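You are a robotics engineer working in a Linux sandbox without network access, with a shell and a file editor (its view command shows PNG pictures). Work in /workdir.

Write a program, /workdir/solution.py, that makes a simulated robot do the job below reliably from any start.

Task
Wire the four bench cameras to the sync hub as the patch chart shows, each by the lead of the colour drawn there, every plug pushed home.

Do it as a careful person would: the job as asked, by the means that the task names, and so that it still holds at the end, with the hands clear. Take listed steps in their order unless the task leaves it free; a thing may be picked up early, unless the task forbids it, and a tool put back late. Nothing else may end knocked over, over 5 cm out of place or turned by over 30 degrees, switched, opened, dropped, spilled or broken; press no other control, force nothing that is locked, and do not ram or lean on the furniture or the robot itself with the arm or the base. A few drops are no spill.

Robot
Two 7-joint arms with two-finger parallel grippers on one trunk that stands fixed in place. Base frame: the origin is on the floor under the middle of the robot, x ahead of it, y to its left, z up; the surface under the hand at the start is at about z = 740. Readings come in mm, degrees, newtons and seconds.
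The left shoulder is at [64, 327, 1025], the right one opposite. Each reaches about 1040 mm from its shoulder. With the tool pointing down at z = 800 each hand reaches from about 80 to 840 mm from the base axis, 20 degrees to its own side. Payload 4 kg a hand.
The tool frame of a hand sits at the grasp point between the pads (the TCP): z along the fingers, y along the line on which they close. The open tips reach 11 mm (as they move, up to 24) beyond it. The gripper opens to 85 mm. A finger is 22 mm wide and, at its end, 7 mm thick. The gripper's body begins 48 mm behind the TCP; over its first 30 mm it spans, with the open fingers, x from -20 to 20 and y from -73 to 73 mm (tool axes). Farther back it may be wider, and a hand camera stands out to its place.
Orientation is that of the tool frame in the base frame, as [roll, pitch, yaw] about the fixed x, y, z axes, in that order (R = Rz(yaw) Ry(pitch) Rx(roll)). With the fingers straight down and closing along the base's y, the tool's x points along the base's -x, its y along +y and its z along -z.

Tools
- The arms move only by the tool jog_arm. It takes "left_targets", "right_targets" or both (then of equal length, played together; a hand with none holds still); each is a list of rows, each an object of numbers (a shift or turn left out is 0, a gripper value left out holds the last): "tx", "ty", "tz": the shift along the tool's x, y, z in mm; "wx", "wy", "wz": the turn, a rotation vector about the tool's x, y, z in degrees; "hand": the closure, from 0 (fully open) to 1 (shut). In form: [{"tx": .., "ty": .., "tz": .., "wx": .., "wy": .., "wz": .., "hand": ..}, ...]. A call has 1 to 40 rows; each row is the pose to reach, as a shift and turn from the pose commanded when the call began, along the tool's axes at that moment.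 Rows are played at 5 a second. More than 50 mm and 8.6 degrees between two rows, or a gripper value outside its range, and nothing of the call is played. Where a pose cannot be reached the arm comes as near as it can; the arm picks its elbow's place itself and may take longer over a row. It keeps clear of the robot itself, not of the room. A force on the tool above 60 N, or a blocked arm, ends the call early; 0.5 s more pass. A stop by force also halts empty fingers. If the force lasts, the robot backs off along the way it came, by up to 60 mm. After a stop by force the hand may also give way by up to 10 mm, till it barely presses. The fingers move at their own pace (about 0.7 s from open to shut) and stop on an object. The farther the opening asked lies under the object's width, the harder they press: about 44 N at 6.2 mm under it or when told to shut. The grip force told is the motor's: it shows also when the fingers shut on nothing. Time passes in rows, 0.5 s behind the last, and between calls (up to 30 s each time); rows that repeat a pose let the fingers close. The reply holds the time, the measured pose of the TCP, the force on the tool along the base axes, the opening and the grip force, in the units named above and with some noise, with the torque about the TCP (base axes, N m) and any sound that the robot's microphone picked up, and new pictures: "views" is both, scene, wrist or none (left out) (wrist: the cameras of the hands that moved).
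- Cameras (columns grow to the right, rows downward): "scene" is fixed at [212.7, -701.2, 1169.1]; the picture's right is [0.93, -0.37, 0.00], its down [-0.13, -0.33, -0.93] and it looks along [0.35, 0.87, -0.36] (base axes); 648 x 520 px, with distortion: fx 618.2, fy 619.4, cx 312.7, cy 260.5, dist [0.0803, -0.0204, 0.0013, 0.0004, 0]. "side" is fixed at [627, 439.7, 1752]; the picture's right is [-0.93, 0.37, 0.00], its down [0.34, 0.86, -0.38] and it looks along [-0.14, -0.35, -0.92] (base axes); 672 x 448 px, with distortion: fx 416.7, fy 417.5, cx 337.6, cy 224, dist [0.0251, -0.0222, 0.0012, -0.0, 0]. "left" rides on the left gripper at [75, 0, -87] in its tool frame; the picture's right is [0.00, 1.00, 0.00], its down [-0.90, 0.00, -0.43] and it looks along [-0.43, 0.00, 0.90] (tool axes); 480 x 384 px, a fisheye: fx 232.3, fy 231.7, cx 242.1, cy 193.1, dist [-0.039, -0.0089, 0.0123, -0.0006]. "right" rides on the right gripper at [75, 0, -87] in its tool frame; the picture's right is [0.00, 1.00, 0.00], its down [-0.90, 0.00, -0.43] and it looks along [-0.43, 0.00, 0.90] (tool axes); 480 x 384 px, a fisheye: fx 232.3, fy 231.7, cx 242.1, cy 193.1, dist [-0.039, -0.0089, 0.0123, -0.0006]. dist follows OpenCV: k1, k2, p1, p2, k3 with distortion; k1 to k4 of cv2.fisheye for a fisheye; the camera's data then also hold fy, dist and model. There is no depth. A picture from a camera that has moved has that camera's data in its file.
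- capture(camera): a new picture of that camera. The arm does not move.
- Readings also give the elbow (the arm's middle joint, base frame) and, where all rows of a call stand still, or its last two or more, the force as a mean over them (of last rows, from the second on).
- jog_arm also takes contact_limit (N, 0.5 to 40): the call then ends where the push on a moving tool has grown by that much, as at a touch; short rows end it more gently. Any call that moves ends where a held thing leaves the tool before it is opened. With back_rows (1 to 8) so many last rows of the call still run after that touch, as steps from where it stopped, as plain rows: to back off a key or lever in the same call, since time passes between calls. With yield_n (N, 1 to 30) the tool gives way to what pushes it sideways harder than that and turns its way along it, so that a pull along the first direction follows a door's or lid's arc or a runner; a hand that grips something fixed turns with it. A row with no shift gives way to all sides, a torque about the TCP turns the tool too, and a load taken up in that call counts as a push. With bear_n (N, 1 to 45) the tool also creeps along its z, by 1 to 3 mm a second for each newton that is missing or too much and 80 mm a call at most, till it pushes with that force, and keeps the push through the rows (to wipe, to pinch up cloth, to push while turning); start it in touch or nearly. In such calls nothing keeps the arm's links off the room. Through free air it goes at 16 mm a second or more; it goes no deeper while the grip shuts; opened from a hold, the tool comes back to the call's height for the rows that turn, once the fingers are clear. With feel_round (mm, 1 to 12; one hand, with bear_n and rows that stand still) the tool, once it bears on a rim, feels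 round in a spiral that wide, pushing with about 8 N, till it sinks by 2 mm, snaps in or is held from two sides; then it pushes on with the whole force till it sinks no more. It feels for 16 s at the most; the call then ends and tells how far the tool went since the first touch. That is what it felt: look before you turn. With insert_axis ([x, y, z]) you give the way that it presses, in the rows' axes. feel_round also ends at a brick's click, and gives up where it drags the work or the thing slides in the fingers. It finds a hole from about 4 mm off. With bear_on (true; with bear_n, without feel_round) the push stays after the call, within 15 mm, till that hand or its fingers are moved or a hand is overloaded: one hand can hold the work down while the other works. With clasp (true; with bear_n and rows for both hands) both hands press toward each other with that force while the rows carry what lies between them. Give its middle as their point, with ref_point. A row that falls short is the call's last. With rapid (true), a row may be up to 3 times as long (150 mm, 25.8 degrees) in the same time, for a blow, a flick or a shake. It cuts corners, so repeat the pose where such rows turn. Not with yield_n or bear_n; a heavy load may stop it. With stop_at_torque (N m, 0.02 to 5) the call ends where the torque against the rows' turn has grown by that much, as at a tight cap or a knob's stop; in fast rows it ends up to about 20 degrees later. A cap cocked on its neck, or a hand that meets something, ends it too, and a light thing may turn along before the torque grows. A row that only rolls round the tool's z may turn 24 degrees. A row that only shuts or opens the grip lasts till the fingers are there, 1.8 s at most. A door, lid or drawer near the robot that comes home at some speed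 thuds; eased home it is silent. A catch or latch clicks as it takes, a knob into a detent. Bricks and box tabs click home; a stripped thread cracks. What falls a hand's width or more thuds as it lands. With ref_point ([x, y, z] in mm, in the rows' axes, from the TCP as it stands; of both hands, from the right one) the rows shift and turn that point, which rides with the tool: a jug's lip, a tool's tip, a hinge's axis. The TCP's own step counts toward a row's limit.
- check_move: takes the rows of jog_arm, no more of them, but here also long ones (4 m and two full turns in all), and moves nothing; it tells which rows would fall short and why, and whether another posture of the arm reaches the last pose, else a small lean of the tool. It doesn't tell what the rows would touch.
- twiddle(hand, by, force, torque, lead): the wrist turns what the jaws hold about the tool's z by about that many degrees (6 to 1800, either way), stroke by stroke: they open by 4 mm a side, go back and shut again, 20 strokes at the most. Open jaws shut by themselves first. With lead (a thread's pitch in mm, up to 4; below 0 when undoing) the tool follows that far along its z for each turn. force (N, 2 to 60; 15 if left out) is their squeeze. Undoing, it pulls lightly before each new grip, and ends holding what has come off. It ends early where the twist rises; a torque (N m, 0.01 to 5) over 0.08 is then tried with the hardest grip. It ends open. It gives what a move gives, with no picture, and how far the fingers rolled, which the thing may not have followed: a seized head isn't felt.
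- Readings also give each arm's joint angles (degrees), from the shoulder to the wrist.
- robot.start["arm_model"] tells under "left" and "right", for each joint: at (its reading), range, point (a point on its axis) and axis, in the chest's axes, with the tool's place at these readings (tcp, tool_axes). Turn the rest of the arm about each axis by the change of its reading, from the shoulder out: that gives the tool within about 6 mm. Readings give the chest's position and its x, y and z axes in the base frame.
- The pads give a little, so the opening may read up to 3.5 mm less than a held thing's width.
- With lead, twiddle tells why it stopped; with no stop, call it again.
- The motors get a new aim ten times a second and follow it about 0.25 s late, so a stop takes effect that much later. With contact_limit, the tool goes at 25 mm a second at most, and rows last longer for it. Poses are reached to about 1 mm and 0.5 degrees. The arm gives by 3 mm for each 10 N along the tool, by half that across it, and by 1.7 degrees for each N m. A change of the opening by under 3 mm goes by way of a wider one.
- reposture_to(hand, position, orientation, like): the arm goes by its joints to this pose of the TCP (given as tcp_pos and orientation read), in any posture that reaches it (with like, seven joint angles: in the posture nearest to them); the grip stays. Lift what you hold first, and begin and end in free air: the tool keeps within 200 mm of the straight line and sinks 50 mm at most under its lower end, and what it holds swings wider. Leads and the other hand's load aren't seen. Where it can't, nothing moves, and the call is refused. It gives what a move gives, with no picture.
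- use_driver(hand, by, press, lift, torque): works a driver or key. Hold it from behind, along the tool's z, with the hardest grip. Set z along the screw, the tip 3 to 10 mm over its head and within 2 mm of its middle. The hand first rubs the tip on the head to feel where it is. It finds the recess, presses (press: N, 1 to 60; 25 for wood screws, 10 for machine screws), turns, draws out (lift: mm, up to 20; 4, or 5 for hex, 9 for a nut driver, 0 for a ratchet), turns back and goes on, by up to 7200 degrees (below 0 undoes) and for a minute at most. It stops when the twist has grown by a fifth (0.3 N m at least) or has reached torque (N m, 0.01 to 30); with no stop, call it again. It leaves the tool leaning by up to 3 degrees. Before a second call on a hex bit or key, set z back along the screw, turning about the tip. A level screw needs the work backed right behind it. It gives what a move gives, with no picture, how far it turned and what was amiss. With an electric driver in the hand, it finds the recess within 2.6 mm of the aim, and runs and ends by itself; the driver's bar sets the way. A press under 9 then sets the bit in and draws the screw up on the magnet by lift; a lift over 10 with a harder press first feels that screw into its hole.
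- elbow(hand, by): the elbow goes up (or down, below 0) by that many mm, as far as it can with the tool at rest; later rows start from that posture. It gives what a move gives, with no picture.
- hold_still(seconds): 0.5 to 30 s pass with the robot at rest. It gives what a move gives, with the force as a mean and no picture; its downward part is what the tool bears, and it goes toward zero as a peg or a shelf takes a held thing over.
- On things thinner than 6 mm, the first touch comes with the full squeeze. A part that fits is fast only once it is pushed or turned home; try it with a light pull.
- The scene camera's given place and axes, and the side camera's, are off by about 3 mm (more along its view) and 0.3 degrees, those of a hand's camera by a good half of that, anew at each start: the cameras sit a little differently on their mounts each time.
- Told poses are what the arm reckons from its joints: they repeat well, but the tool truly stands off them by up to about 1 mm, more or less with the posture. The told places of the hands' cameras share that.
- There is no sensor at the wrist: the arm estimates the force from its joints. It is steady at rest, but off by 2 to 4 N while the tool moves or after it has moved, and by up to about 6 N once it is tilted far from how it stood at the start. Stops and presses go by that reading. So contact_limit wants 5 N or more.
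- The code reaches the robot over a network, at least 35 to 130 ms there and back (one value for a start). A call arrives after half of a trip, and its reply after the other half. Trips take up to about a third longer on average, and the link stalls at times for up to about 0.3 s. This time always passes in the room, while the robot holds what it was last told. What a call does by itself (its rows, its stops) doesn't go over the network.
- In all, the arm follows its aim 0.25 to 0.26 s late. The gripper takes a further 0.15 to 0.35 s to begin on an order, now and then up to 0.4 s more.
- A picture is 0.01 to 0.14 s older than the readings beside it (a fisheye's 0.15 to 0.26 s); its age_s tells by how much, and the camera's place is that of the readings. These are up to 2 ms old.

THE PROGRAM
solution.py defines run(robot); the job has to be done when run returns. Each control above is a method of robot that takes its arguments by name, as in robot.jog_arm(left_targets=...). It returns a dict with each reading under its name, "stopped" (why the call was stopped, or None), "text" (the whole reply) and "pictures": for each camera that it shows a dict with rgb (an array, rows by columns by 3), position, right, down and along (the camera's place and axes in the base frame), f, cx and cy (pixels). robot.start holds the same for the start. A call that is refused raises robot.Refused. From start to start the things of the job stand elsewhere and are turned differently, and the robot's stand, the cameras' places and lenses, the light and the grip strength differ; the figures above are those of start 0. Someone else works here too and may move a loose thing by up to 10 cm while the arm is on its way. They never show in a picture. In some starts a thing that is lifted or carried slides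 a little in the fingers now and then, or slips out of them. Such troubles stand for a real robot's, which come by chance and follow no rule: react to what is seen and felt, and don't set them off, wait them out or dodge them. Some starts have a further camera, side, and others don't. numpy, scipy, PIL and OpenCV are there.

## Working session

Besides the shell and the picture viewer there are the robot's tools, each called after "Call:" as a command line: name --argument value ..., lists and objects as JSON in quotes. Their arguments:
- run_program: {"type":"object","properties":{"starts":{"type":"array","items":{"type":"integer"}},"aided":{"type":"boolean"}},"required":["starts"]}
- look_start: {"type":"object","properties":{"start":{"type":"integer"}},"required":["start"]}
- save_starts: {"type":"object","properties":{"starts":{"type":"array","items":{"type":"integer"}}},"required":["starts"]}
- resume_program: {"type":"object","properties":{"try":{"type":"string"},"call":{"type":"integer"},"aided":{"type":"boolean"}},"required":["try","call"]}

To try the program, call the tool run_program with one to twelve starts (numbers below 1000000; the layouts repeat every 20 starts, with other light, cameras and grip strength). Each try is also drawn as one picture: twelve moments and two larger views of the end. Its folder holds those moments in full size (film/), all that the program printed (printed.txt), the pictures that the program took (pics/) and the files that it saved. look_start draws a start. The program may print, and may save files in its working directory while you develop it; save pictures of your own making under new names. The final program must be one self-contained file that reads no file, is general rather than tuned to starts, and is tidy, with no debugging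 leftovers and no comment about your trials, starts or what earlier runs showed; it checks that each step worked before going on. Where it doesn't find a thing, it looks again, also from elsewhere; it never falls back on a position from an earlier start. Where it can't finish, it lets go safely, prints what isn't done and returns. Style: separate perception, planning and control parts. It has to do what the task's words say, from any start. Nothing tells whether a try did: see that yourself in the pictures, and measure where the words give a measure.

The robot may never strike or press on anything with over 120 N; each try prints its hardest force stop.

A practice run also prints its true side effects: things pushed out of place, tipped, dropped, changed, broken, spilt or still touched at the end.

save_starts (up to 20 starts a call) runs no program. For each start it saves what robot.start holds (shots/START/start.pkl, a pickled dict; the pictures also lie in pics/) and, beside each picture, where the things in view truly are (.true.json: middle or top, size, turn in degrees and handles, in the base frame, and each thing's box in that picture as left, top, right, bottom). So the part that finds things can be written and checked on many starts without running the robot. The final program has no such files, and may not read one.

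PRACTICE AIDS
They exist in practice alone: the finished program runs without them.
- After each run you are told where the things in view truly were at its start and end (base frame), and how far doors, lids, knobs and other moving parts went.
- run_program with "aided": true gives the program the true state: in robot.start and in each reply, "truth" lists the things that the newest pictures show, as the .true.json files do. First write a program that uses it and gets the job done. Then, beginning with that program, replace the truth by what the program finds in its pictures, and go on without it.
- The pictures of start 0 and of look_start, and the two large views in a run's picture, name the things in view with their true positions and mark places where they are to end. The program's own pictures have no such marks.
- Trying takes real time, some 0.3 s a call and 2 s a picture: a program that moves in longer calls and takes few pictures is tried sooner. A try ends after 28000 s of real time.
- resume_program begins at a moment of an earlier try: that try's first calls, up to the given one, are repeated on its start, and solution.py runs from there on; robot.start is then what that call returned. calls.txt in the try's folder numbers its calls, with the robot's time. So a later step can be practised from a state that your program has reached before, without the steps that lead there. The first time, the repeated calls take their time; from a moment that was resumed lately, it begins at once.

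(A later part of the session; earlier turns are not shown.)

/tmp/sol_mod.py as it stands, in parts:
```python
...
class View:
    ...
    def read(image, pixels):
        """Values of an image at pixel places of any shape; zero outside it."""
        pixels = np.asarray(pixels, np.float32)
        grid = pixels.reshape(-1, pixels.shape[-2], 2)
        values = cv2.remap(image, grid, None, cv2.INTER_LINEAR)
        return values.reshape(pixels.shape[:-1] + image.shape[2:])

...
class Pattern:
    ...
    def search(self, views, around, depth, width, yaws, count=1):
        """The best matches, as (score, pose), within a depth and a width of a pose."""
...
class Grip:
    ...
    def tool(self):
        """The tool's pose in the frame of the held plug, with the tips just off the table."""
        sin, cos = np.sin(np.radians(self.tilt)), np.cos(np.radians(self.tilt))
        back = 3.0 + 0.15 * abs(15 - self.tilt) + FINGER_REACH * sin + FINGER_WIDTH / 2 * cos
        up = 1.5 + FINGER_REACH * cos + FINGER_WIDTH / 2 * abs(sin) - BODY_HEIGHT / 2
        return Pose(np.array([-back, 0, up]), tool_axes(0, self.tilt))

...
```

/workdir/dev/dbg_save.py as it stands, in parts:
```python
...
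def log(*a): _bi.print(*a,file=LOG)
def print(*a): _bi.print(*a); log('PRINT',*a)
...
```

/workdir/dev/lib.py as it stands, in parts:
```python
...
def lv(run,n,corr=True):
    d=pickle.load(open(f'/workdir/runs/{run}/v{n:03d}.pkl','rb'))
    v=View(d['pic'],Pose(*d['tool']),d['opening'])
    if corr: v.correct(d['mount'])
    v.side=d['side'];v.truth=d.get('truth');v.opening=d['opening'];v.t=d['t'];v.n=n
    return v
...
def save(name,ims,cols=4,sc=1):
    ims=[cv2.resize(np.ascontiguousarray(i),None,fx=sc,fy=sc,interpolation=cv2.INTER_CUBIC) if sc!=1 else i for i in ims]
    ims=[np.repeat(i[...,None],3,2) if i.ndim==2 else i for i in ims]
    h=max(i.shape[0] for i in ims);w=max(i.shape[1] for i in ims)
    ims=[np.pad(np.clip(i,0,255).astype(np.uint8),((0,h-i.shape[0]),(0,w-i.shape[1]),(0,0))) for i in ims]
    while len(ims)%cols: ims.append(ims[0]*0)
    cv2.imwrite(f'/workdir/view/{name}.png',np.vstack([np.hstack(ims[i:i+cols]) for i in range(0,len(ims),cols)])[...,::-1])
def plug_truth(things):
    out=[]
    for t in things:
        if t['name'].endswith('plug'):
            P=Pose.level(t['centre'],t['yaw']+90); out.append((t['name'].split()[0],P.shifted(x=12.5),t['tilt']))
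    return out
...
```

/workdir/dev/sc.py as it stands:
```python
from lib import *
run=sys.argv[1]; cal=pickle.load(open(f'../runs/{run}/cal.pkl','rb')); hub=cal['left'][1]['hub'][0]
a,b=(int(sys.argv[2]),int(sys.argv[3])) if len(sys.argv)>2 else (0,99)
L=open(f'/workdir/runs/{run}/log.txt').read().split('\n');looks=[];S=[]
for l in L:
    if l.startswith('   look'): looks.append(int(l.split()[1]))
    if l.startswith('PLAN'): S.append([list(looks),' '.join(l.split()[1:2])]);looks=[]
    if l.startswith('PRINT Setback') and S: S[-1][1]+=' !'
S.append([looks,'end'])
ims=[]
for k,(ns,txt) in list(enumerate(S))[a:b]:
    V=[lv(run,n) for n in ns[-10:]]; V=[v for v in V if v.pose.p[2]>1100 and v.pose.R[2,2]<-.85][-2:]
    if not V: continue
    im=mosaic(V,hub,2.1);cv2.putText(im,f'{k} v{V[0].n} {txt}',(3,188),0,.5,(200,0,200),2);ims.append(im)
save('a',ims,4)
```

```bash
cd /workdir/dev; for s in 1 4 5; do echo "== $s"; grep -E "^(PLAN|PRINT|SCENE)|pop|thud" ../runs/011_start$s/log.txt | awk '/^PLAN/{print "   ",$2,$3,$4,$NF;next}{print}' | cut -c1-170 | head -46; python3 sc.py 011_start$s 0 16; cp ../view/a.png ../view/s$s.png; done
```

```text
== 1
SCENE y:-67,69,25|-37,-5,19 r:-38,-209,-19|-70,-284,-22 g:-47,373,1|-46,293,0 b:-29,-68,-7|-56,-153,-12 cover []
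    rLr>(-110,-224,30) yRl>3 bLl>4 20.3
SCENE y:-67,70,27|-38,-4,23 r:-87,-244,-9|-73,-280,-12 g:-47,372,1|-46,292,0 b:-29,-67,-6|-98,-218,-31 cover ['bR<r0.3']
    yRl>3 rLr>(-190,64,45) bLl>4 21.2
SCENE y:-67,70,22|* r:-87,-243,-9|-72,-280,-12 g:-47,372,2|-46,292,1 b:-29,-66,0|-98,-218,-31 cover ['bR<r0.4']
    gRl>(-70,192,0) yLl>A rLr>(-230,32,45) 24.4
SCENE y:-67,70,22|* r:-87,-243,-9|-72,-280,-12 g:-47,374,20|-68,188,-12 b:-29,-66,-1|-98,-218,-30 cover ['bR<r0.4']
    rRr>(-70,-320,15) yLl>A rLr>(-230,32,45) 20.5
SCENE y:-67,70,21|* r:-82,-243,-13|-85,-338,-17 g:-47,374,20|-69,188,-12 b:-29,-66,-1|-97,-218,-28 cover ['rL<b0.3', 'bR<r0.8']
    yLl>A gRl>(-150,0,-45) gLl>2 20.7
SCENE y:*|* r:-82,-243,-20|-88,-339,-27 g:-47,374,20|-68,188,-12 b:-24,4,-10|-93,-221,-41 cover ['rL<b1.0', 'bL<y0.9', 'bR<r1.0']
    rRr>(-70,-320,15) bLl>4 rLr>(-190,32,45) 23.8
SCENE y:*|* r:-81,-244,-24|-99,-329,-25 g:-47,374,20|-68,188,-12 b:-24,5,-8|-93,-221,-40 cover ['rL<b1.0', 'bL<y0.6', 'bR<r1.0']
    rLr>(-150,0,45) rRr>5 rLl>(-70,128,15) 23.2
PRINT Setback: something is in the way of the right hand's fingers.
SCENE y:*|* r:-82,-244,-25|-99,-329,-26 g:-46,374,20|-69,188,-12 b:-24,5,-8|-93,-221,-42 cover ['rL<b1.0', 'bL<y0.6', 'bR<r1.0']
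    rLr(5,0)>(-150,0,45) rRr>5 rLl>(-70,128,15) 23.2
PRINT Setback: something is in the way of the right hand's fingers.
SCENE y:*|* r:-82,-244,-25|-99,-329,-25 g:-47,374,20|-69,188,-12 b:-24,5,-8|-94,-221,-42 cover ['rL<b1.0', 'bL<y0.6', 'bR<r1.0']
    rRr>(-70,-320,15) bLl>4 rLr(-5,0)>(-190,32,45) 23.3
SCENE y:*|* r:-82,-244,-24|-102,-334,-28 g:-47,374,20|-69,188,-12 b:-24,5,-8|-93,-220,-43 cover ['rL<b1.0', 'bL<y0.5', 'bR<r1.0']
    rRr>(-70,-320,15) bRr>(-70,-192,-15) bLl>4 23.3
SCENE y:*|* r:-81,-244,-24|-100,-329,-27 g:-47,374,20|-69,188,-13 b:-24,5,-8|-93,-220,-43 cover ['rL<b1.0', 'bL<y0.6', 'bR<r1.0']
    rRr>(-70,-320,15) bLl>4 rLr(-5,0)>(-190,32,45) 23.1
SCENE y:*|* r:-81,-244,-24|-103,-327,-26 g:-47,374,20|-69,188,-13 b:-24,5,-7|-92,-220,-42 cover ['rL<b1.0', 'bL<y0.6', 'bR<r1.0']
    rRr>(-70,-320,15) bLl>4 rLr(-5,0)>(-190,32,45) 23.3
SCENE y:*|* r:-80,-244,-25|-100,-332,-27 g:-47,374,20|-69,188,-12 b:-24,5,-8|-92,-221,-43 cover ['rL<b1.0', 'bL<y0.6', 'bR<r1.0']
    rRr>(-70,-352,0) bRr>D gRl>(-190,0,-45) 23.6
SCENE y:*|* r:-79,-244,-25|-108,-349,-34 g:-47,374,20|-69,188,-13 b:-23,5,-7|-92,-220,-43 cover ['rL<b1.0', 'bL<y0.7', 'bR<r1.0']
    rRr>(-70,-352,0) bRr>D bLl>4 23.6
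   #224 r 325.2 7 [ 434.6 -220.2 1025.2] -0.0 F [ 1.2 -0.1  0. ] w 19.5 E [177, -377, 1426] j [-19, 18, -46, 95, 13, 73, 150] heard: thud
SCENE y:*|* r:-79,-244,-24|-110,-333,-28 g:-46,374,20|-69,188,-12 b:-23,6,-8|-91,-220,-43 cover ['rL<b1.0', 'bL<y0.4', 'bR<r1.0']
    rRr>(-70,-352,0) bLl>4 bRr>D 22.9
SCENE y:*|* r:-78,-244,-24|-106,-348,-33 g:-46,374,20|-69,188,-12 b:-23,5,-8|-91,-220,-43 cover ['rL<b1.0', 'bL<y0.6', 'bR<r1.0']
    rRr>(-70,-352,0) bLl>4 bRr>D 23.4
SCENE y:*|* r:-78,-244,-24|-87,-344,-31 g:-47,374,20|-69,188,-13 b:-23,6,-7|-90,-220,-42 cover ['rL<b1.0', 'bL<y0.5', 'bR<r1.0']
    rRr>(-70,-352,0) bLl>4 bRr>D 22.9
SCENE y:*|* r:-77,-244,-25|-105,-351,-34 g:-47,374,20|-69,188,-12 b:-23,5,-7|-90,-220,-42 cover ['rL<b1.0', 'bL<y0.7', 'bR<r1.0']
    rRr>(-70,-352,0) bLl>4 bRr>D 23.5
   #281 r 404.4 7 [ 433.3 -220.1 1025.5] -0.1 F [-0.4  0.8  0.1] w 20.0 E [169, -361, 1430] j [-13, 16, -37, 95, 10, 72, 153] heard: thud
SCENE y:*|* r:-77,-244,-25|-103,-333,-29 g:-47,374,20|-69,188,-12 b:-22,6,-7|-90,-220,-43 cover ['rL<b1.0', 'bL<y0.5', 'bR<r1.0']
    rRr>(-70,-352,0) bLl>4 bRr>D 23.1
SCENE y:*|* r:-77,-244,-25|-107,-351,-34 g:-47,374,20|-69,188,-13 b:-23,6,-7|-89,-220,-42 cover ['rL<b1.0', 'bL<y0.5', 'bR<r1.0']
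    rRr>(-70,-352,0) bLl>4 bRr>D 23.1
SCENE y:*|* r:-76,-244,-25|-107,-348,-33 g:-47,374,20|-69,188,-13 b:-22,6,-7|-89,-220,-43 cover ['rL<b1.0', 'bL<y0.6', 'bR<r1.0']
    rRr>(-70,-352,0) bLl>4 bRr>D 23.1
== 4
SCENE y:-87,169,5|-77,89,4 r:-34,-292,-8|-45,-372,-8 g:-116,302,15|-96,220,16 b:-116,-31,18|-95,-109,16 cover []
    bLl>4 rLr>(-150,0,45) bRr>D 19.6
SCENE y:-86,169,5|-77,89,4 r:-33,-292,-7|-45,-372,-9 g:-116,302,15|-96,220,16 b:*|-91,-115,-7 cover []
    rLr>(-70,-224,15) bRr>D yRl>3 21.1
SCENE y:-86,169,5|-77,89,4 r:-66,-223,17|-45,-372,-9 g:-116,302,15|-96,220,16 b:*|-91,-115,-6 cover []
    bRr>D yRl>3 gRl>(-70,-96,-45) 20.1
SCENE y:-86,169,5|-77,89,4 r:-66,-223,16|-45,-372,-9 g:-116,302,15|-96,220,16 b:*|* cover []
    yRl>3 gRl>(-70,-96,-45) gLl>2 16.9
SCENE y:-85,169,4|* r:-65,-223,16|-45,-372,-9 g:-116,302,15|-96,219,18 b:*|* cover []
    yLl>(-70,160,30) gRl>(-70,-96,-45) gLl>2 16.6
SCENE y:-69,160,28|* r:-65,-223,16|-45,-372,-9 g:-116,304,28|-87,193,24 b:*|* cover []
    yLl>(-70,128,30) gRl>(-70,-96,-45) gLl>2 16.7
SCENE y:-66,127,24|* r:-66,-223,16|-45,-372,-9 g:-116,304,34|-88,175,23 b:*|* cover []
    gRl>(-70,-96,-45) gLl>2 gRr>C 17.1
SCENE y:-72,128,26|* r:-66,-223,16|-45,-372,-9 g:-119,299,67|-68,-95,-43 b:*|* cover []
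    gLl>2 gRr>C yLl>A 13.4
SCENE y:-83,127,32|* r:-65,-223,16|-45,-372,-9 g:*|-68,-95,-41 b:*|* cover []
    gRr>C rLr>(-70,-96,30) yLl>A 11.7
PRINT Setback: the fingers shut at 5.9 mm, not on the green plug's sides.
SCENE y:-76,61,11|* r:-65,-223,16|-45,-372,-9 g:*|-13,-192,-33 b:*|* cover []
    yLl>A gRr(5,0)>(-70,-128,-15) rLr>(-190,0,45) 13.0
SCENE y:*|* r:-66,-223,16|-45,-372,-9 g:*|-17,-189,-42 b:*|* cover []
    rLr>(-150,0,45) rRr>5 rLl>B 10.0
SCENE y:*|* g:*|-21,-183,-43 b:*|* cover []
    gRr(5,0)>C 1.2  1.2
SCENE y:*|* g:*|* b:*|* cover []
    0.0   0.0
PRINT Giving up: no plug that is still loose is in sight and in reach.
PRINT Not done: the red lead to camera B, the red lead to port 5.
== 5
SCENE y:-80,88,20|-50,17,24 r:-99,-256,-16|-123,-333,-19 g:-63,354,10|-50,274,9 b:-89,-39,5|-50,-127,2 cover []
    yLl>A bLl>4 rLr(5,0)>(-190,0,45) 24.1
SCENE y:*|-72,41,-54 r:-99,-256,-16|-123,-333,-19 g:-64,354,11|-50,274,9 b:-92,-10,13|-50,-127,2 cover []
    bRr>(-70,-192,0) bLl>4 yRl>3 20.9
SCENE y:*|-73,41,-54 r:-100,-256,-16|-123,-333,-19 g:-63,354,10|-50,274,9 b:-91,-8,28|-72,-192,-2 cover []
    bLl>4 yRl>3 rLr(5,0)>(-190,64,45) 19.8
SCENE y:*|-74,40,-54 r:-100,-256,-16|-123,-333,-19 g:-66,353,11|-52,274,9 b:*|-72,-195,-29 cover []
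    yRl>3 rLr(5,0)>(-190,64,45) rRr(5,0)>5 18.8
SCENE y:*|* r:-100,-256,-16|-123,-333,-19 g:-63,353,10|-50,274,9 b:*|-72,-195,-29 cover []
    rLr(5,0)>(-190,64,45) rRr(5,0)>5 rLl>B 13.9
SCENE y:*|* r:-191,62,49|-142,-295,-52 g:-64,353,10|-50,274,9 b:*|-72,-194,-29 cover []
    rRr(5,0)>5 rLl>B gRl>(-230,0,-45) 11.1
SCENE y:*|* r:-188,72,57|* g:-63,354,10|-50,274,9 b:*|-72,-194,-29 cover []
    rLl>B gRl>(-230,0,-45) bRr>D 9.1
SCENE y:*|* r:*|* g:-64,354,11|-50,274,9 b:*|-72,-195,-29 cover []
    gRl>(-230,0,-45) bRr>D gLl>2 7.8
   #166 l 261.6 11 [ 384.3  230.7 1024.7] -0.2 F [1.4 0.6 2.6] w 19.9 E [105, 327, 1443] j [11, 6, -6, 104, 1, 70, 163] head pan, tilt: [-5.7, 61.3] heard: thud
SCENE y:*|* r:*|* b:*|-72,-195,-29 cover []
    bRr>D 1.2  1.2
SCENE y:*|* r:*|* b:*|* cover []
    0.0   0.0
PRINT Giving up: no plug that is still loose is in sight and in reach.
PRINT Not done: the green lead to port 2, the green lead to camera C.
```

View /workdir/view/s1.png

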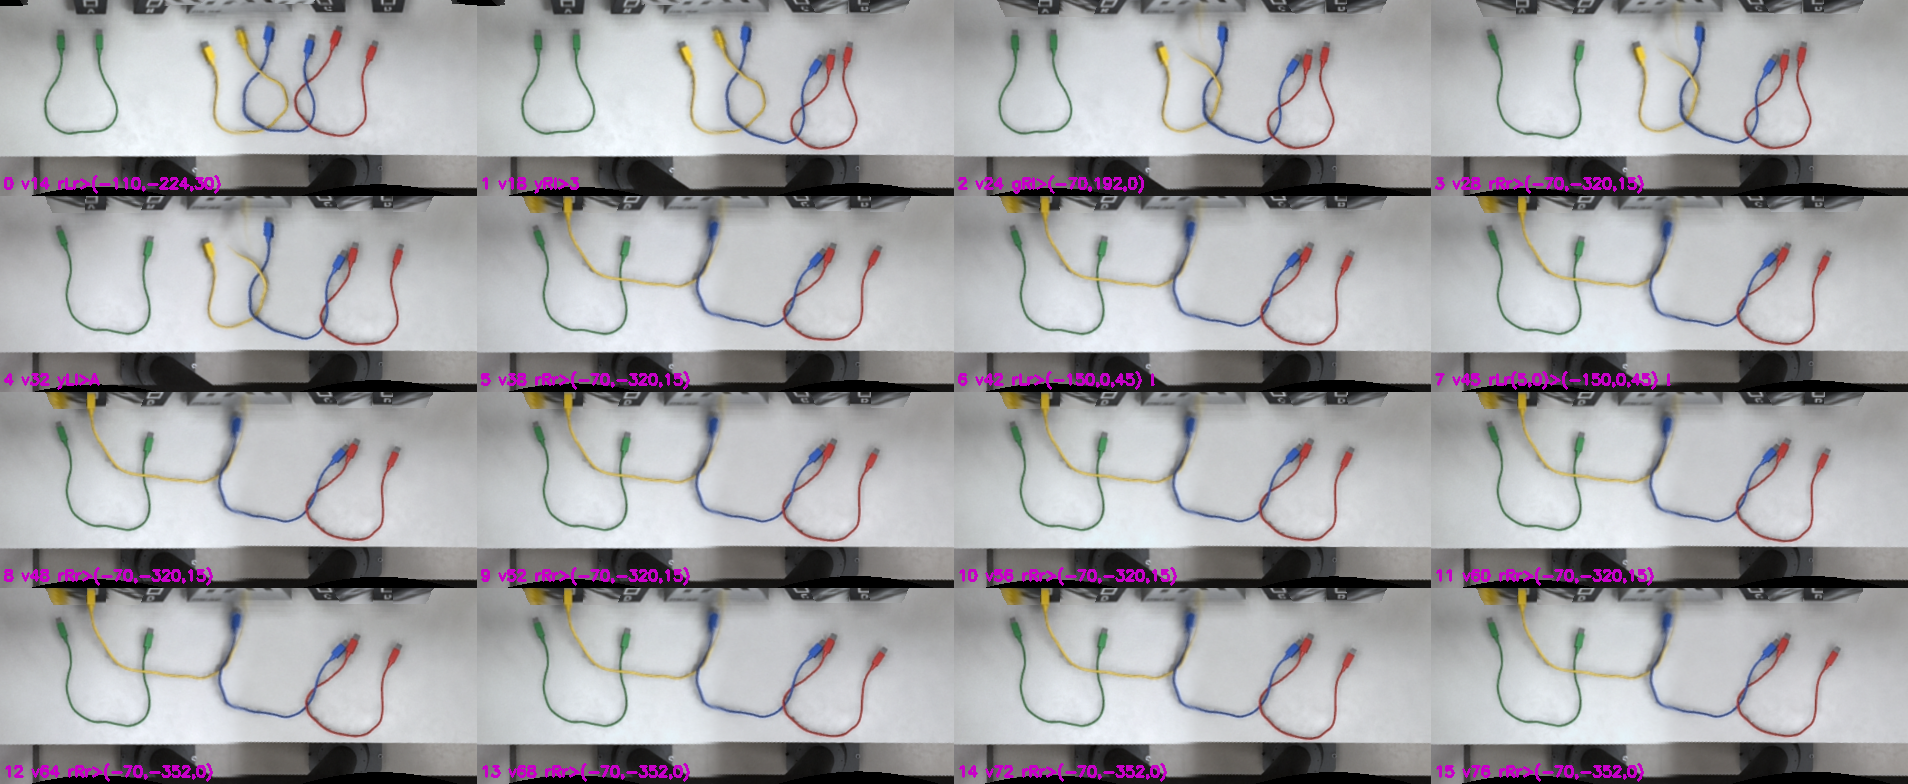

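View /workdir/view/s4.png

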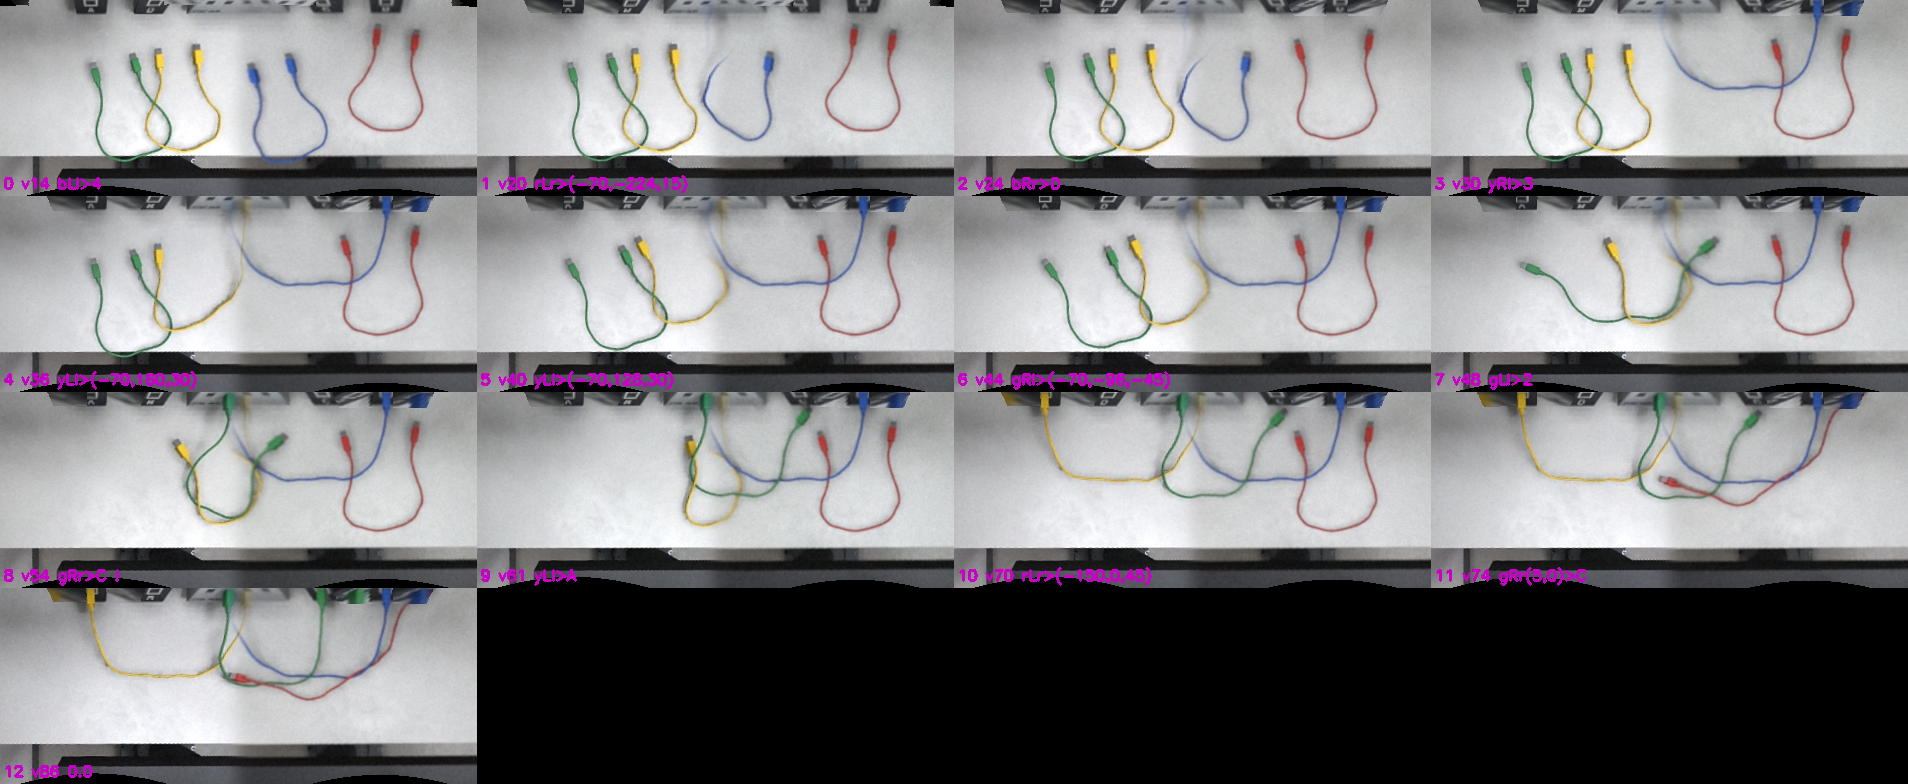

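View /workdir/view/s5.png

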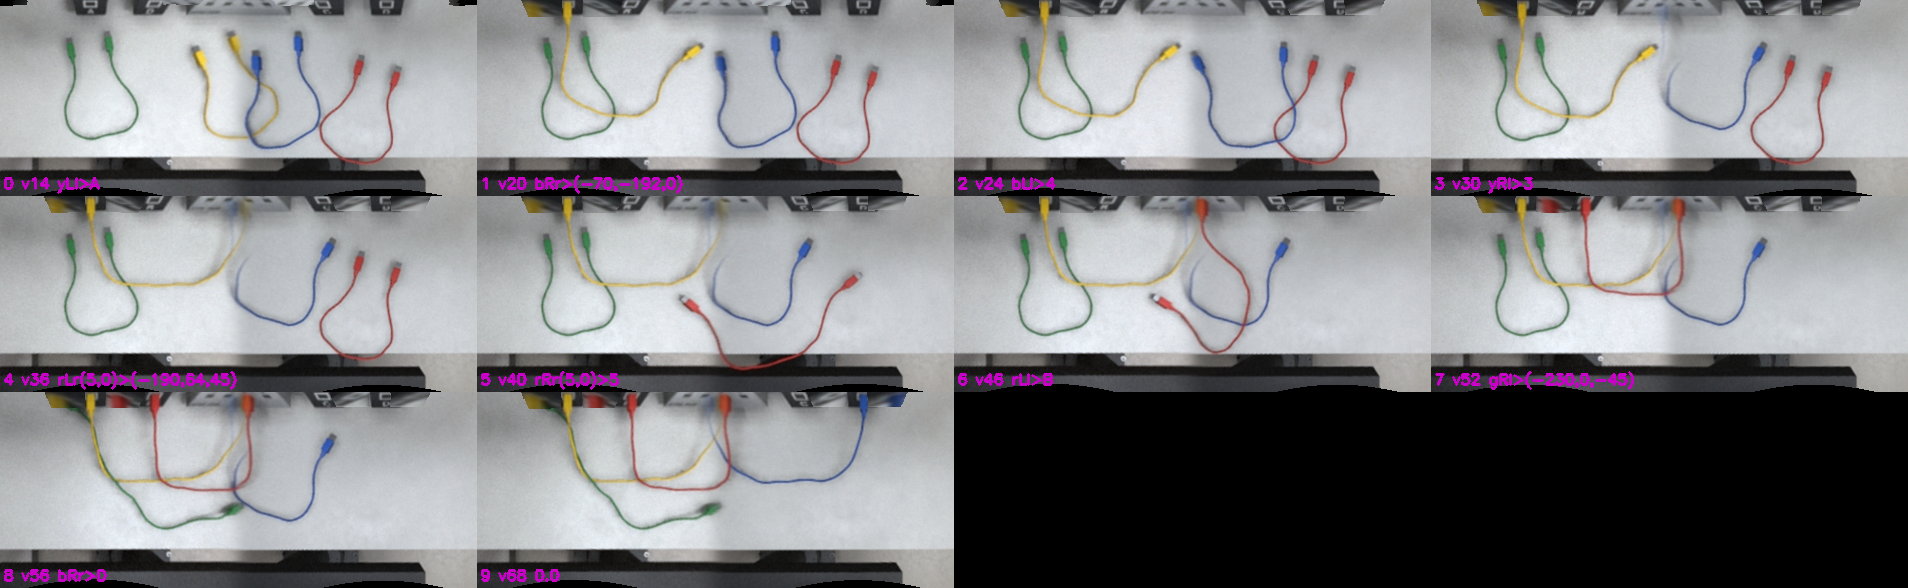

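```bash
cd /workdir/dev && f(){ awk "/look $2 /,/look $3 /" ../runs/011_start$1/log.txt | sed -e 's/ E \[.*\] j \[[^]]*\]//; s/head pan[^]]*\]//' | grep -vE "^(SCENE|PLAN)" | cut -c1-150; echo; }; f 4 56 61; f 5 54 56; f 4 72 74; f 1 66 68; grep -B8 -A3 "fell short" ../runs/011_start16/log.txt | cut -c1-220; cat > t24.py <<'E'
from lib import *
ims=[lv('011_start4',n).rgb[::-1,::-1] for n in (57,58,59,60)]+[lv('011_start5',n).rgb[::-1,::-1] for n in (54,55,56,58)]
save('a',ims,4,1)
for n in (57,58,59,60,61):
    print(n,[(c,p.p.round(1),round(p.yaw),t) for c,p,t in plug_truth(lv('011_start4',n).truth) if c=='green'])
for n in (54,55,56,57):
    print(n,[(c,p.p.round(1),round(p.yaw),t) for c,p,t in plug_truth(lv('011_start5',n).truth) if c=='green'])
E
python3 t24.py
```

```text
   look 56 right
   #166 r 245.0 2 [425.1   1.  791.9] -44.7 F [ 0.3 -0.1 -0.2] w 25.7
   #167 r 246.5 3 [424.2  -0.1 770.2] -45.1 F [0.2 0.4 0.9] w 25.7 contact_limit
   #168 r 248.5 3 [424.6   0.7 770.3] -45.1 F [ 0.7 -0.7  0.4] w 15.2
   look 57 right
   advance green -2.8
   #170 r 250.2 4 [424.6   0.8 835.8] -45.1 F [ 0.4  0.1 -2. ] w 15.2
   #171 r 252.8 10 [ 454.5 -109.9  810.8] -0.0 F [-0.8  1.   0.2] w 15.2
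   look 58 right
   advance green -1.3
   #173 r 253.9 2 [ 471.  -108.9  805.5] -0.1 F [ 0.3  0.6 -0.2] w 15.2
   #174 r 256.0 6 [ 479.  -109.5  806. ] 0.0 F [-2.3  0.   1. ] w 15.2 contact_limit stopped in row 6 (right hand): the force on the tool changed by a
   depth [-9.9 -0.3  0.3]
   depth [-9.9 -0.3  0.3]
   #175 r 257.8 10 [ 480.3 -110.   806.9] 0.4 F [-1.  -0.6  2.3] w 14.8 contact_limit stopped in row 6 (right hand): the force on the tool changed by 
   look 59 right
   advance green -0.9
   #177 r 259.4 3 [ 480.6 -108.9  805. ] 0.3 F [ 0.1  1.3 -0.9] w 19.9
   #178 r 261.4 7 [ 450.2 -108.8  875.1] 0.3 F [-0.8 -0.3 -1.5] w 19.9
   look 60 right
   advance green 1.5
   #180 r 263.5 1 [ 486.3 -110.1  875. ] -0.2 F [-0.2 -0.5  0.6] w 21.1
   #181 r 264.5 2 [ 486.3 -108.6  827. ] 0.4 F [ 1.  -0.9 -0.3] w 21.1
   #182 r 266.0 3 [ 486.8 -109.2  805.4] -0.0 F [-0.7 -0.1  0.6] w 21.1 contact_limit
   #183 r 267.6 3 [ 486.3 -109.4  805.1] -0.0 F [-0.5  0.   1. ] w 5.9
PRINT Setback: the fingers shut at 5.9 mm, not on the green plug's sides.
   #184 r 269.2 3 [ 486.4 -109.4  805.1] -0.0 F [-0.8 -0.2  0.7] w 19.1
   #185 r 271.2 7 [ 456.7 -109.7  875.3] -0.1 F [ 0.4  0.5 -1. ] w 19.1
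   #186 r 273.2 7 [ 383.4 -218.5 1025.7] -0.5 F [ 1.6  0.1 -0.7] w 19.1
   look 61 left

   look 54 left
   #156 l 244.1 2 [440.3 201.9 790.3] 9.5 F [1.7 2.  2.4] w 26.0 
   #157 l 245.6 3 [439.2 203.1 769. ] 9.5 F [0.1 0.  3.4] w 26.0 contact_limit 
   #158 l 246.5 2 [440.  201.8 769.2] 9.4 F [1.8 0.7 2.3] w 26.0 
   #159 l 248.5 3 [440.  201.8 769.1] 9.4 F [1.9 0.3 2.3] w 14.8 
   look 55 left
   advance green -0.1
   #161 l 250.1 4 [440.6 201.3 834. ] 9.5 F [-0.1  1.  -0.2] w 14.8 
   #162 l 253.7 15 [264.9 -56.1 784.4] -44.9 F [1.  0.6 4.7] w 14.8 
   #163 l 255.4 4 [265.6 -55.4 770.2] -44.8 F [ 1.1 -2.1  2.8] w 14.8 contact_limit  stopped in row 4 (left hand): the force on the tool changed by as
   #164 l 256.8 3 [265.6 -55.3 770.2] -44.8 F [ 0.7 -1.2  1.5] w 19.9 
   #165 l 258.8 7 [244.4 -34.8 839.9] -44.8 F [ 0.7 -1.3  1.8] w 19.9 
   #166 l 261.6 11 [ 384.3  230.7 1024.7] -0.2 F [1.4 0.6 2.6] w 19.9  heard: thud
   look 56 left

   look 72 right
   #231 r 332.7 2 [ 421.4 -148.4  792.6] 15.9 F [ 1.2 -0.7  0. ] w 25.4
   #232 r 334.2 3 [ 422.  -148.7  769.4] 15.8 F [-0.4  1.2  0.8] w 25.4 contact_limit
   #233 r 336.0 3 [ 421.9 -148.7  769.5] 16.3 F [-0.9  0.4 -0.8] w 15.2
   look 73 right
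   advance red -2.5
   #235 r 337.5 4 [ 421.2 -148.8  835.1] 16.3 F [-1.5  0.3 -1.2] w 15.2
   #236 r 340.6 12 [346.5  65.5 784.6] 45.1 F [0.2 0.1 1.1] w 14.8
   #237 r 342.0 4 [345.7  66.5 769.7] 45.1 F [0.9 1.4 0.9] w 14.8 contact_limit
   #238 r 343.4 3 [345.8  66.4 769.7] 45.6 F [-0.1  0.7  0. ] w 19.9
   #239 r 345.4 7 [325.4  44.7 839.9] 45.6 F [-0.4  0.2 -1. ] w 19.9
   #240 r 348.2 11 [ 382.8 -219.  1025.3] -0.5 F [-0.2  0.4 -0.3] w 19.9
   look 74 left

   look 66 right
   #201 r 291.3 2 [ 436.9 -241.6  791.6] -27.5 F [ 1.1 -0.4  1.6] w 26.0
   #202 r 292.8 3 [ 437.9 -241.7  769.1] -27.5 F [0.1 0.3 0.4] w 26.0 contact_limit
   #203 r 294.5 3 [ 437.7 -241.7  769.3] -27.5 F [1.2 0.4 0.9] w 14.8
   look 67 right
   advance red -2.7
   #205 r 296.0 4 [ 438.  -241.7  834.2] -27.5 F [0.9 1.1 0.6] w 14.8
   #206 r 297.8 6 [ 471.1 -273.1  783.1] -0.1 F [-0.1  0.7  0.1] w 14.8
   #207 r 299.0 3 [ 470.8 -272.3  769.4] -0.1 F [0.9 0.5 0.9] w 14.8 contact_limit
   #208 r 300.6 3 [ 470.8 -272.4  769.7] -0.1 F [ 1.1 -0.2  1. ] w 19.2
   #209 r 302.5 7 [ 440.3 -273.1  840.1] -0.1 F [1.2 0.8 0.9] w 19.2
   #210 r 304.6 7 [ 433.2 -221.1 1025. ] 0.3 F [0.7 0.2 0.6] w 19.2
   look 68 left

   look 72 left
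   look 73 right
SCENE y:-21,171,13|* r:*|* g:*|* b:*|* cover ['yL<r1.0']
PLAN yLl>A 4.2
   #226 l 336.5 9 [467.8  46.  842.9] 12.7 F [ 0.9  1.5 -1.2] w 26.0 E [234, 173, 1374] j [43, 34, 2, 104, 20, 35, 110]
   look 74 left
   across yellow 17 2 12.0 13.0
   #228 l 337.8 2 [469.   45.9 799.5] 13.4 F [-5.6  4.1 15.9] w 26.8 E [251, 148, 1352] j [45, 39, 4, 105, 22, 29, 106]
PRINT Setback: the left hand fell short of its goal.
   #229 l 339.8 7 [442.2  40.2 861.2] 12.9 F [ 1.3  0.4 -1.1] w 26.0 E [214, 179, 1386] j [46, 31, 1, 105, 21, 38, 106]
   #230 l 341.9 8 [ 383.5  179.5 1025.1] 0.3 F [ 1.8 -0.4 -0.7] w 26.0 E [121, 316, 1441] j [18, 9, -7, 101, 1, 70, 154]
   look 75 left
57 [('green', array([508.5, 131. , 782. ]), 0, 89), ('green', array([438.8, -13.8, 749. ]), -45, 80)]
58 [('green', array([508.5, 131. , 782. ]), 0, 90), ('green', array([ 474.5, -110. ,  789. ]), 0, 80)]
59 [('green', array([508.5, 131. , 782. ]), 0, 90), ('green', array([ 499.5, -110. ,  785. ]), 0, 82)]
60 [('green', array([508.5, 131. , 782. ]), 0, 90), ('green', array([ 492.1, -114.3,  746. ]), -36, 90)]
61 [('green', array([508.5, 131. , 782. ]), 0, 90), ('green', array([ 492.1, -114.3,  746. ]), -36, 90)]
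54 [('green', array([446.3, 284.2, 746. ]), 10, 90), ('green', array([460.3, 205.2, 746. ]), 10, 90)]
55 [('green', array([446.3, 284.2, 746. ]), 10, 90), ('green', array([460.3, 205. , 747. ]), 9, 90)]
56 [('green', array([523.5, 298. , 746. ]), 53, 90), ('green', array([299.3, -68.3, 752. ]), -65, 71)]
57 [('green', array([523.5, 298. , 746. ]), 53, 90), ('green', array([299.3, -68.3, 752. ]), -65, 71)]
```

View /workdir/view/a.png

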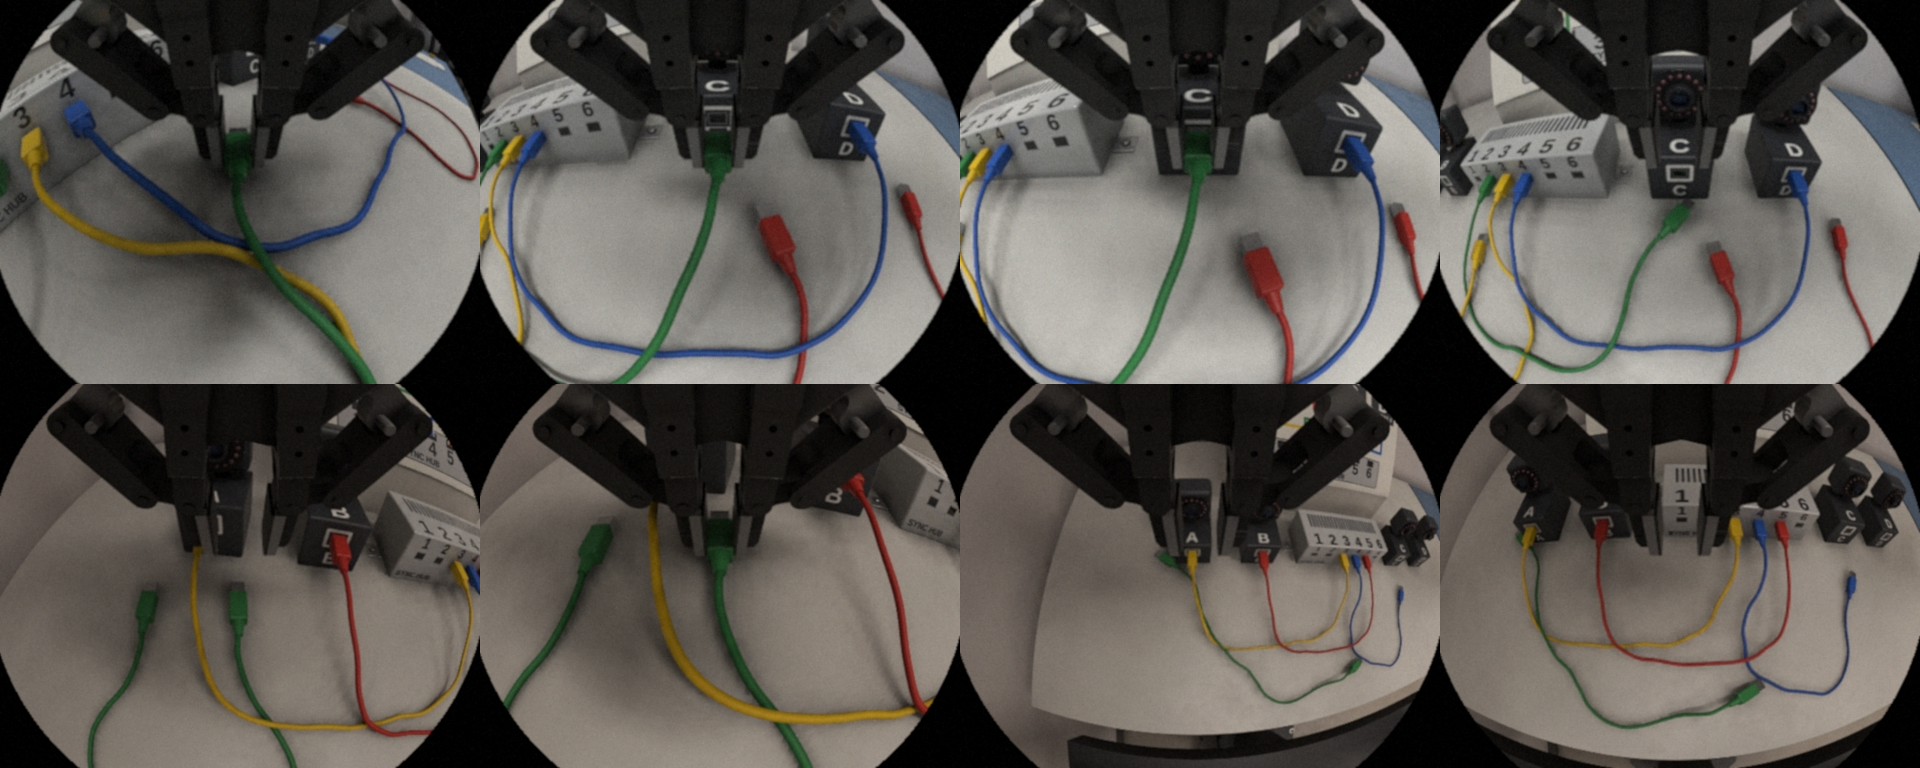

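```bash
cd /workdir/dev && cat > picks.py <<'E'
from lib import *
import re
def picks(run):
    """(colour, hover n, closed n, later in-hand n or None)"""
    L=open(f'../runs/{run}/log.txt').read().split('\n'); out=[]; looks=[]; w=None
    for i,l in enumerate(L):
        if l.startswith('   look'): looks.append(int(l.split()[1]))
        m=re.search(r'#\d+ \w [\d.]+ \d+ \[(.*?)\].* w ([\d.]+)',l)
        if m: z=float(m[1].split()[2]); w=float(m[2])
        if l.startswith('   advance') and L[i-1].startswith('   look') and z<785 and w<16.5:
            out.append((l.split()[1],looks[-2],looks[-1],l.split()[2]))
    return out
def held_truth(v,c):
    return min((t for t in v.truth if t['name']==c+' plug'),key=lambda t:np.linalg.norm(np.array(t['centre'])-v.tool.p))
RUNS=['010_start0','010_start16']+[f'011_start{s}' for s in (1,2,3,4,5,16)]
if __name__=='__main__':
  for run in RUNS:
    print(run,end=': ')
    for c,h,n,a in picks(run):
        t=held_truth(lv(run,n),c); t0=held_truth(lv(run,h),c); print(f"{c[0]}{n}:{t0['tilt']}/{t['tilt']},{t['centre'][2]:.0f},{a}",end=' ')
    print()
  print(t)
E
python3 picks.py; for s in 2 3 16; do grep -E "^PLAN" ../runs/011_start$s/log.txt | awk '{printf "%s ",$2}'; echo; grep -c thud ../runs/011_start$s/log.txt; python3 sc.py 011_start$s 0 16; cp ../view/a.png ../view/s$s.png; done; python3 -c "
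import cv2,numpy as np
cv2.imwrite('../view/a.png',np.vstack([cv2.imread(f'../view/s{s}.png') for s in (2,3,16)]))"
```

```text
010_start0: y17:89/90,747,-0.9 g23:90/90,747,-1.2 g27:90/90,747,-0.7 y33:90/90,747,-1.3 r39:90/90,747,-2.3 b43:90/90,747,-0.6 r49:90/90,747,-2.1 b55:90/90,747,-2.7 g61:89/88,748,-0.7 r67:90/91,747,0.9 r72:90/96,748,0.7 g78:82/88,747,-3.1 
010_start16: b17:90/90,747,-2.4 y23:90/90,747,-2.6 g29:89/89,747,-2.3 g33:90/90,747,-1.3 y39:90/90,747,-2.4 r45:90/90,747,-1.5 b49:90/90,747,-0.8 r53:90/90,747,-1.1 r57:88/88,747,-2.0 g63:90/90,747,-1.4 b69:86/87,747,-1.9 r105:95/98,751,0.5 b109:89/99,754,None b113:88/89,747,-1.2 
011_start1: r17:90/90,747,-2.2 y21:88/88,747,-1.1 g27:90/90,747,-1.8 r31:90/90,747,-1.9 y35:90/90,747,-1.2 r41:90/90,747,-1.9 r51:90/90,747,-2.1 r55:90/90,747,-2.2 r59:90/90,747,-2.3 r63:90/89,747,-2.3 r67:90/90,747,-2.7 r71:90/90,747,-2.8 r75:90/90,747,-2.1 r79:90/90,747,-1.6 r83:90/90,747,-2.5 r87:90/90,747,-2.6 r91:90/90,747,-2.2 r95:90/90,747,-2.4 r99:90/89,747,-1.8 r103:90/90,747,-1.8 r107:90/89,747,-2.2 r111:90/89,747,-2.4 
011_start2: y17:90/90,747,2.0 b23:90/90,747,2.3 r30:90/90,747,-1.7 r34:90/90,747,-2.0 r40:90/90,747,1.1 b47:90/90,747,-1.8 g53:90/90,747,1.2 g57:90/90,747,0.9 g63:90/90,747,-2.0 y69:90/90,747,1.9 
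011_start3: y17:90/90,747,-2.1 g23:90/90,747,-1.8 y27:90/91,747,-0.4 b33:90/90,747,-2.9 r39:90/90,747,-1.2 b43:90/90,747,-0.3 g47:90/90,747,-2.1 r51:90/90,747,-1.0 g58:88/88,747,-1.2 g64:87/87,747,-1.4 r70:90/90,747,-1.5 b76:90/90,747,-1.0 
011_start4: b17:90/90,747,-2.0 r23:90/90,747,-3.3 b27:90/90,747,-2.2 y33:90/90,747,-0.7 y39:90/90,747,-0.9 y43:90/90,747,-1.0 g47:88/89,747,-1.4 g51:90/89,747,-1.2 g57:80/80,749,-2.8 y67:89/88,747,0.6 r73:90/91,747,-2.5 g83:90/90,747,-1.9 
011_start5: y17:90/90,747,-0.8 b23:90/89,747,-0.7 b27:90/90,747,-1.6 y33:90/90,747,-0.4 r39:90/90,747,-0.6 r43:90/90,747,-0.6 r49:90/90,747,-1.3 g55:90/90,747,-0.1 b65:90/90,747,-0.1 
011_start16: b17:90/90,747,-0.6 b23:90/90,747,-0.4 r27:90/90,747,-0.8 r31:90/90,747,-0.4 r39:90/90,747,-0.7 b45:90/90,747,-1.4 y51:90/90,747,-0.3 g59:88/88,747,-0.7 g63:90/90,747,-1.1 g69:90/90,747,-0.1 y78:90/90,747,-0.8 r84:100/100,749,3.0 
{'name': 'red plug', 'centre': [447.0, 129.0, 749.0], 'size': [15.0, 13.0, 53.0], 'yaw': -34.0, 'tilt': 100, 'foot_top_z': [738.0, 760.0]}
yRl>3 bLl>4 rLr>(-110,64,30) rRr>5 rLl>B bRr>D gRl>(-190,-64,-45) gLl>2 gRr>C yLl>A 
0
yRl>3 gRl>(-150,0,-45) yLl>A bLl>4 rLr>(-230,32,45) bRr>(-70,-256,-30) gLl>(-70,160,-15) rRr>5 gRr>C gLl>2 rLl>B bRr>D 
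0
bLl>4 bRl>(-110,-128,-45) rLr>(-150,0,45) rRr>5 rLl>B bRr>D yRl>3 gRl>(-190,-64,-45) gLl>2 gRr>C yLl>A yLl(5,0)>A rLl>B 
0
```

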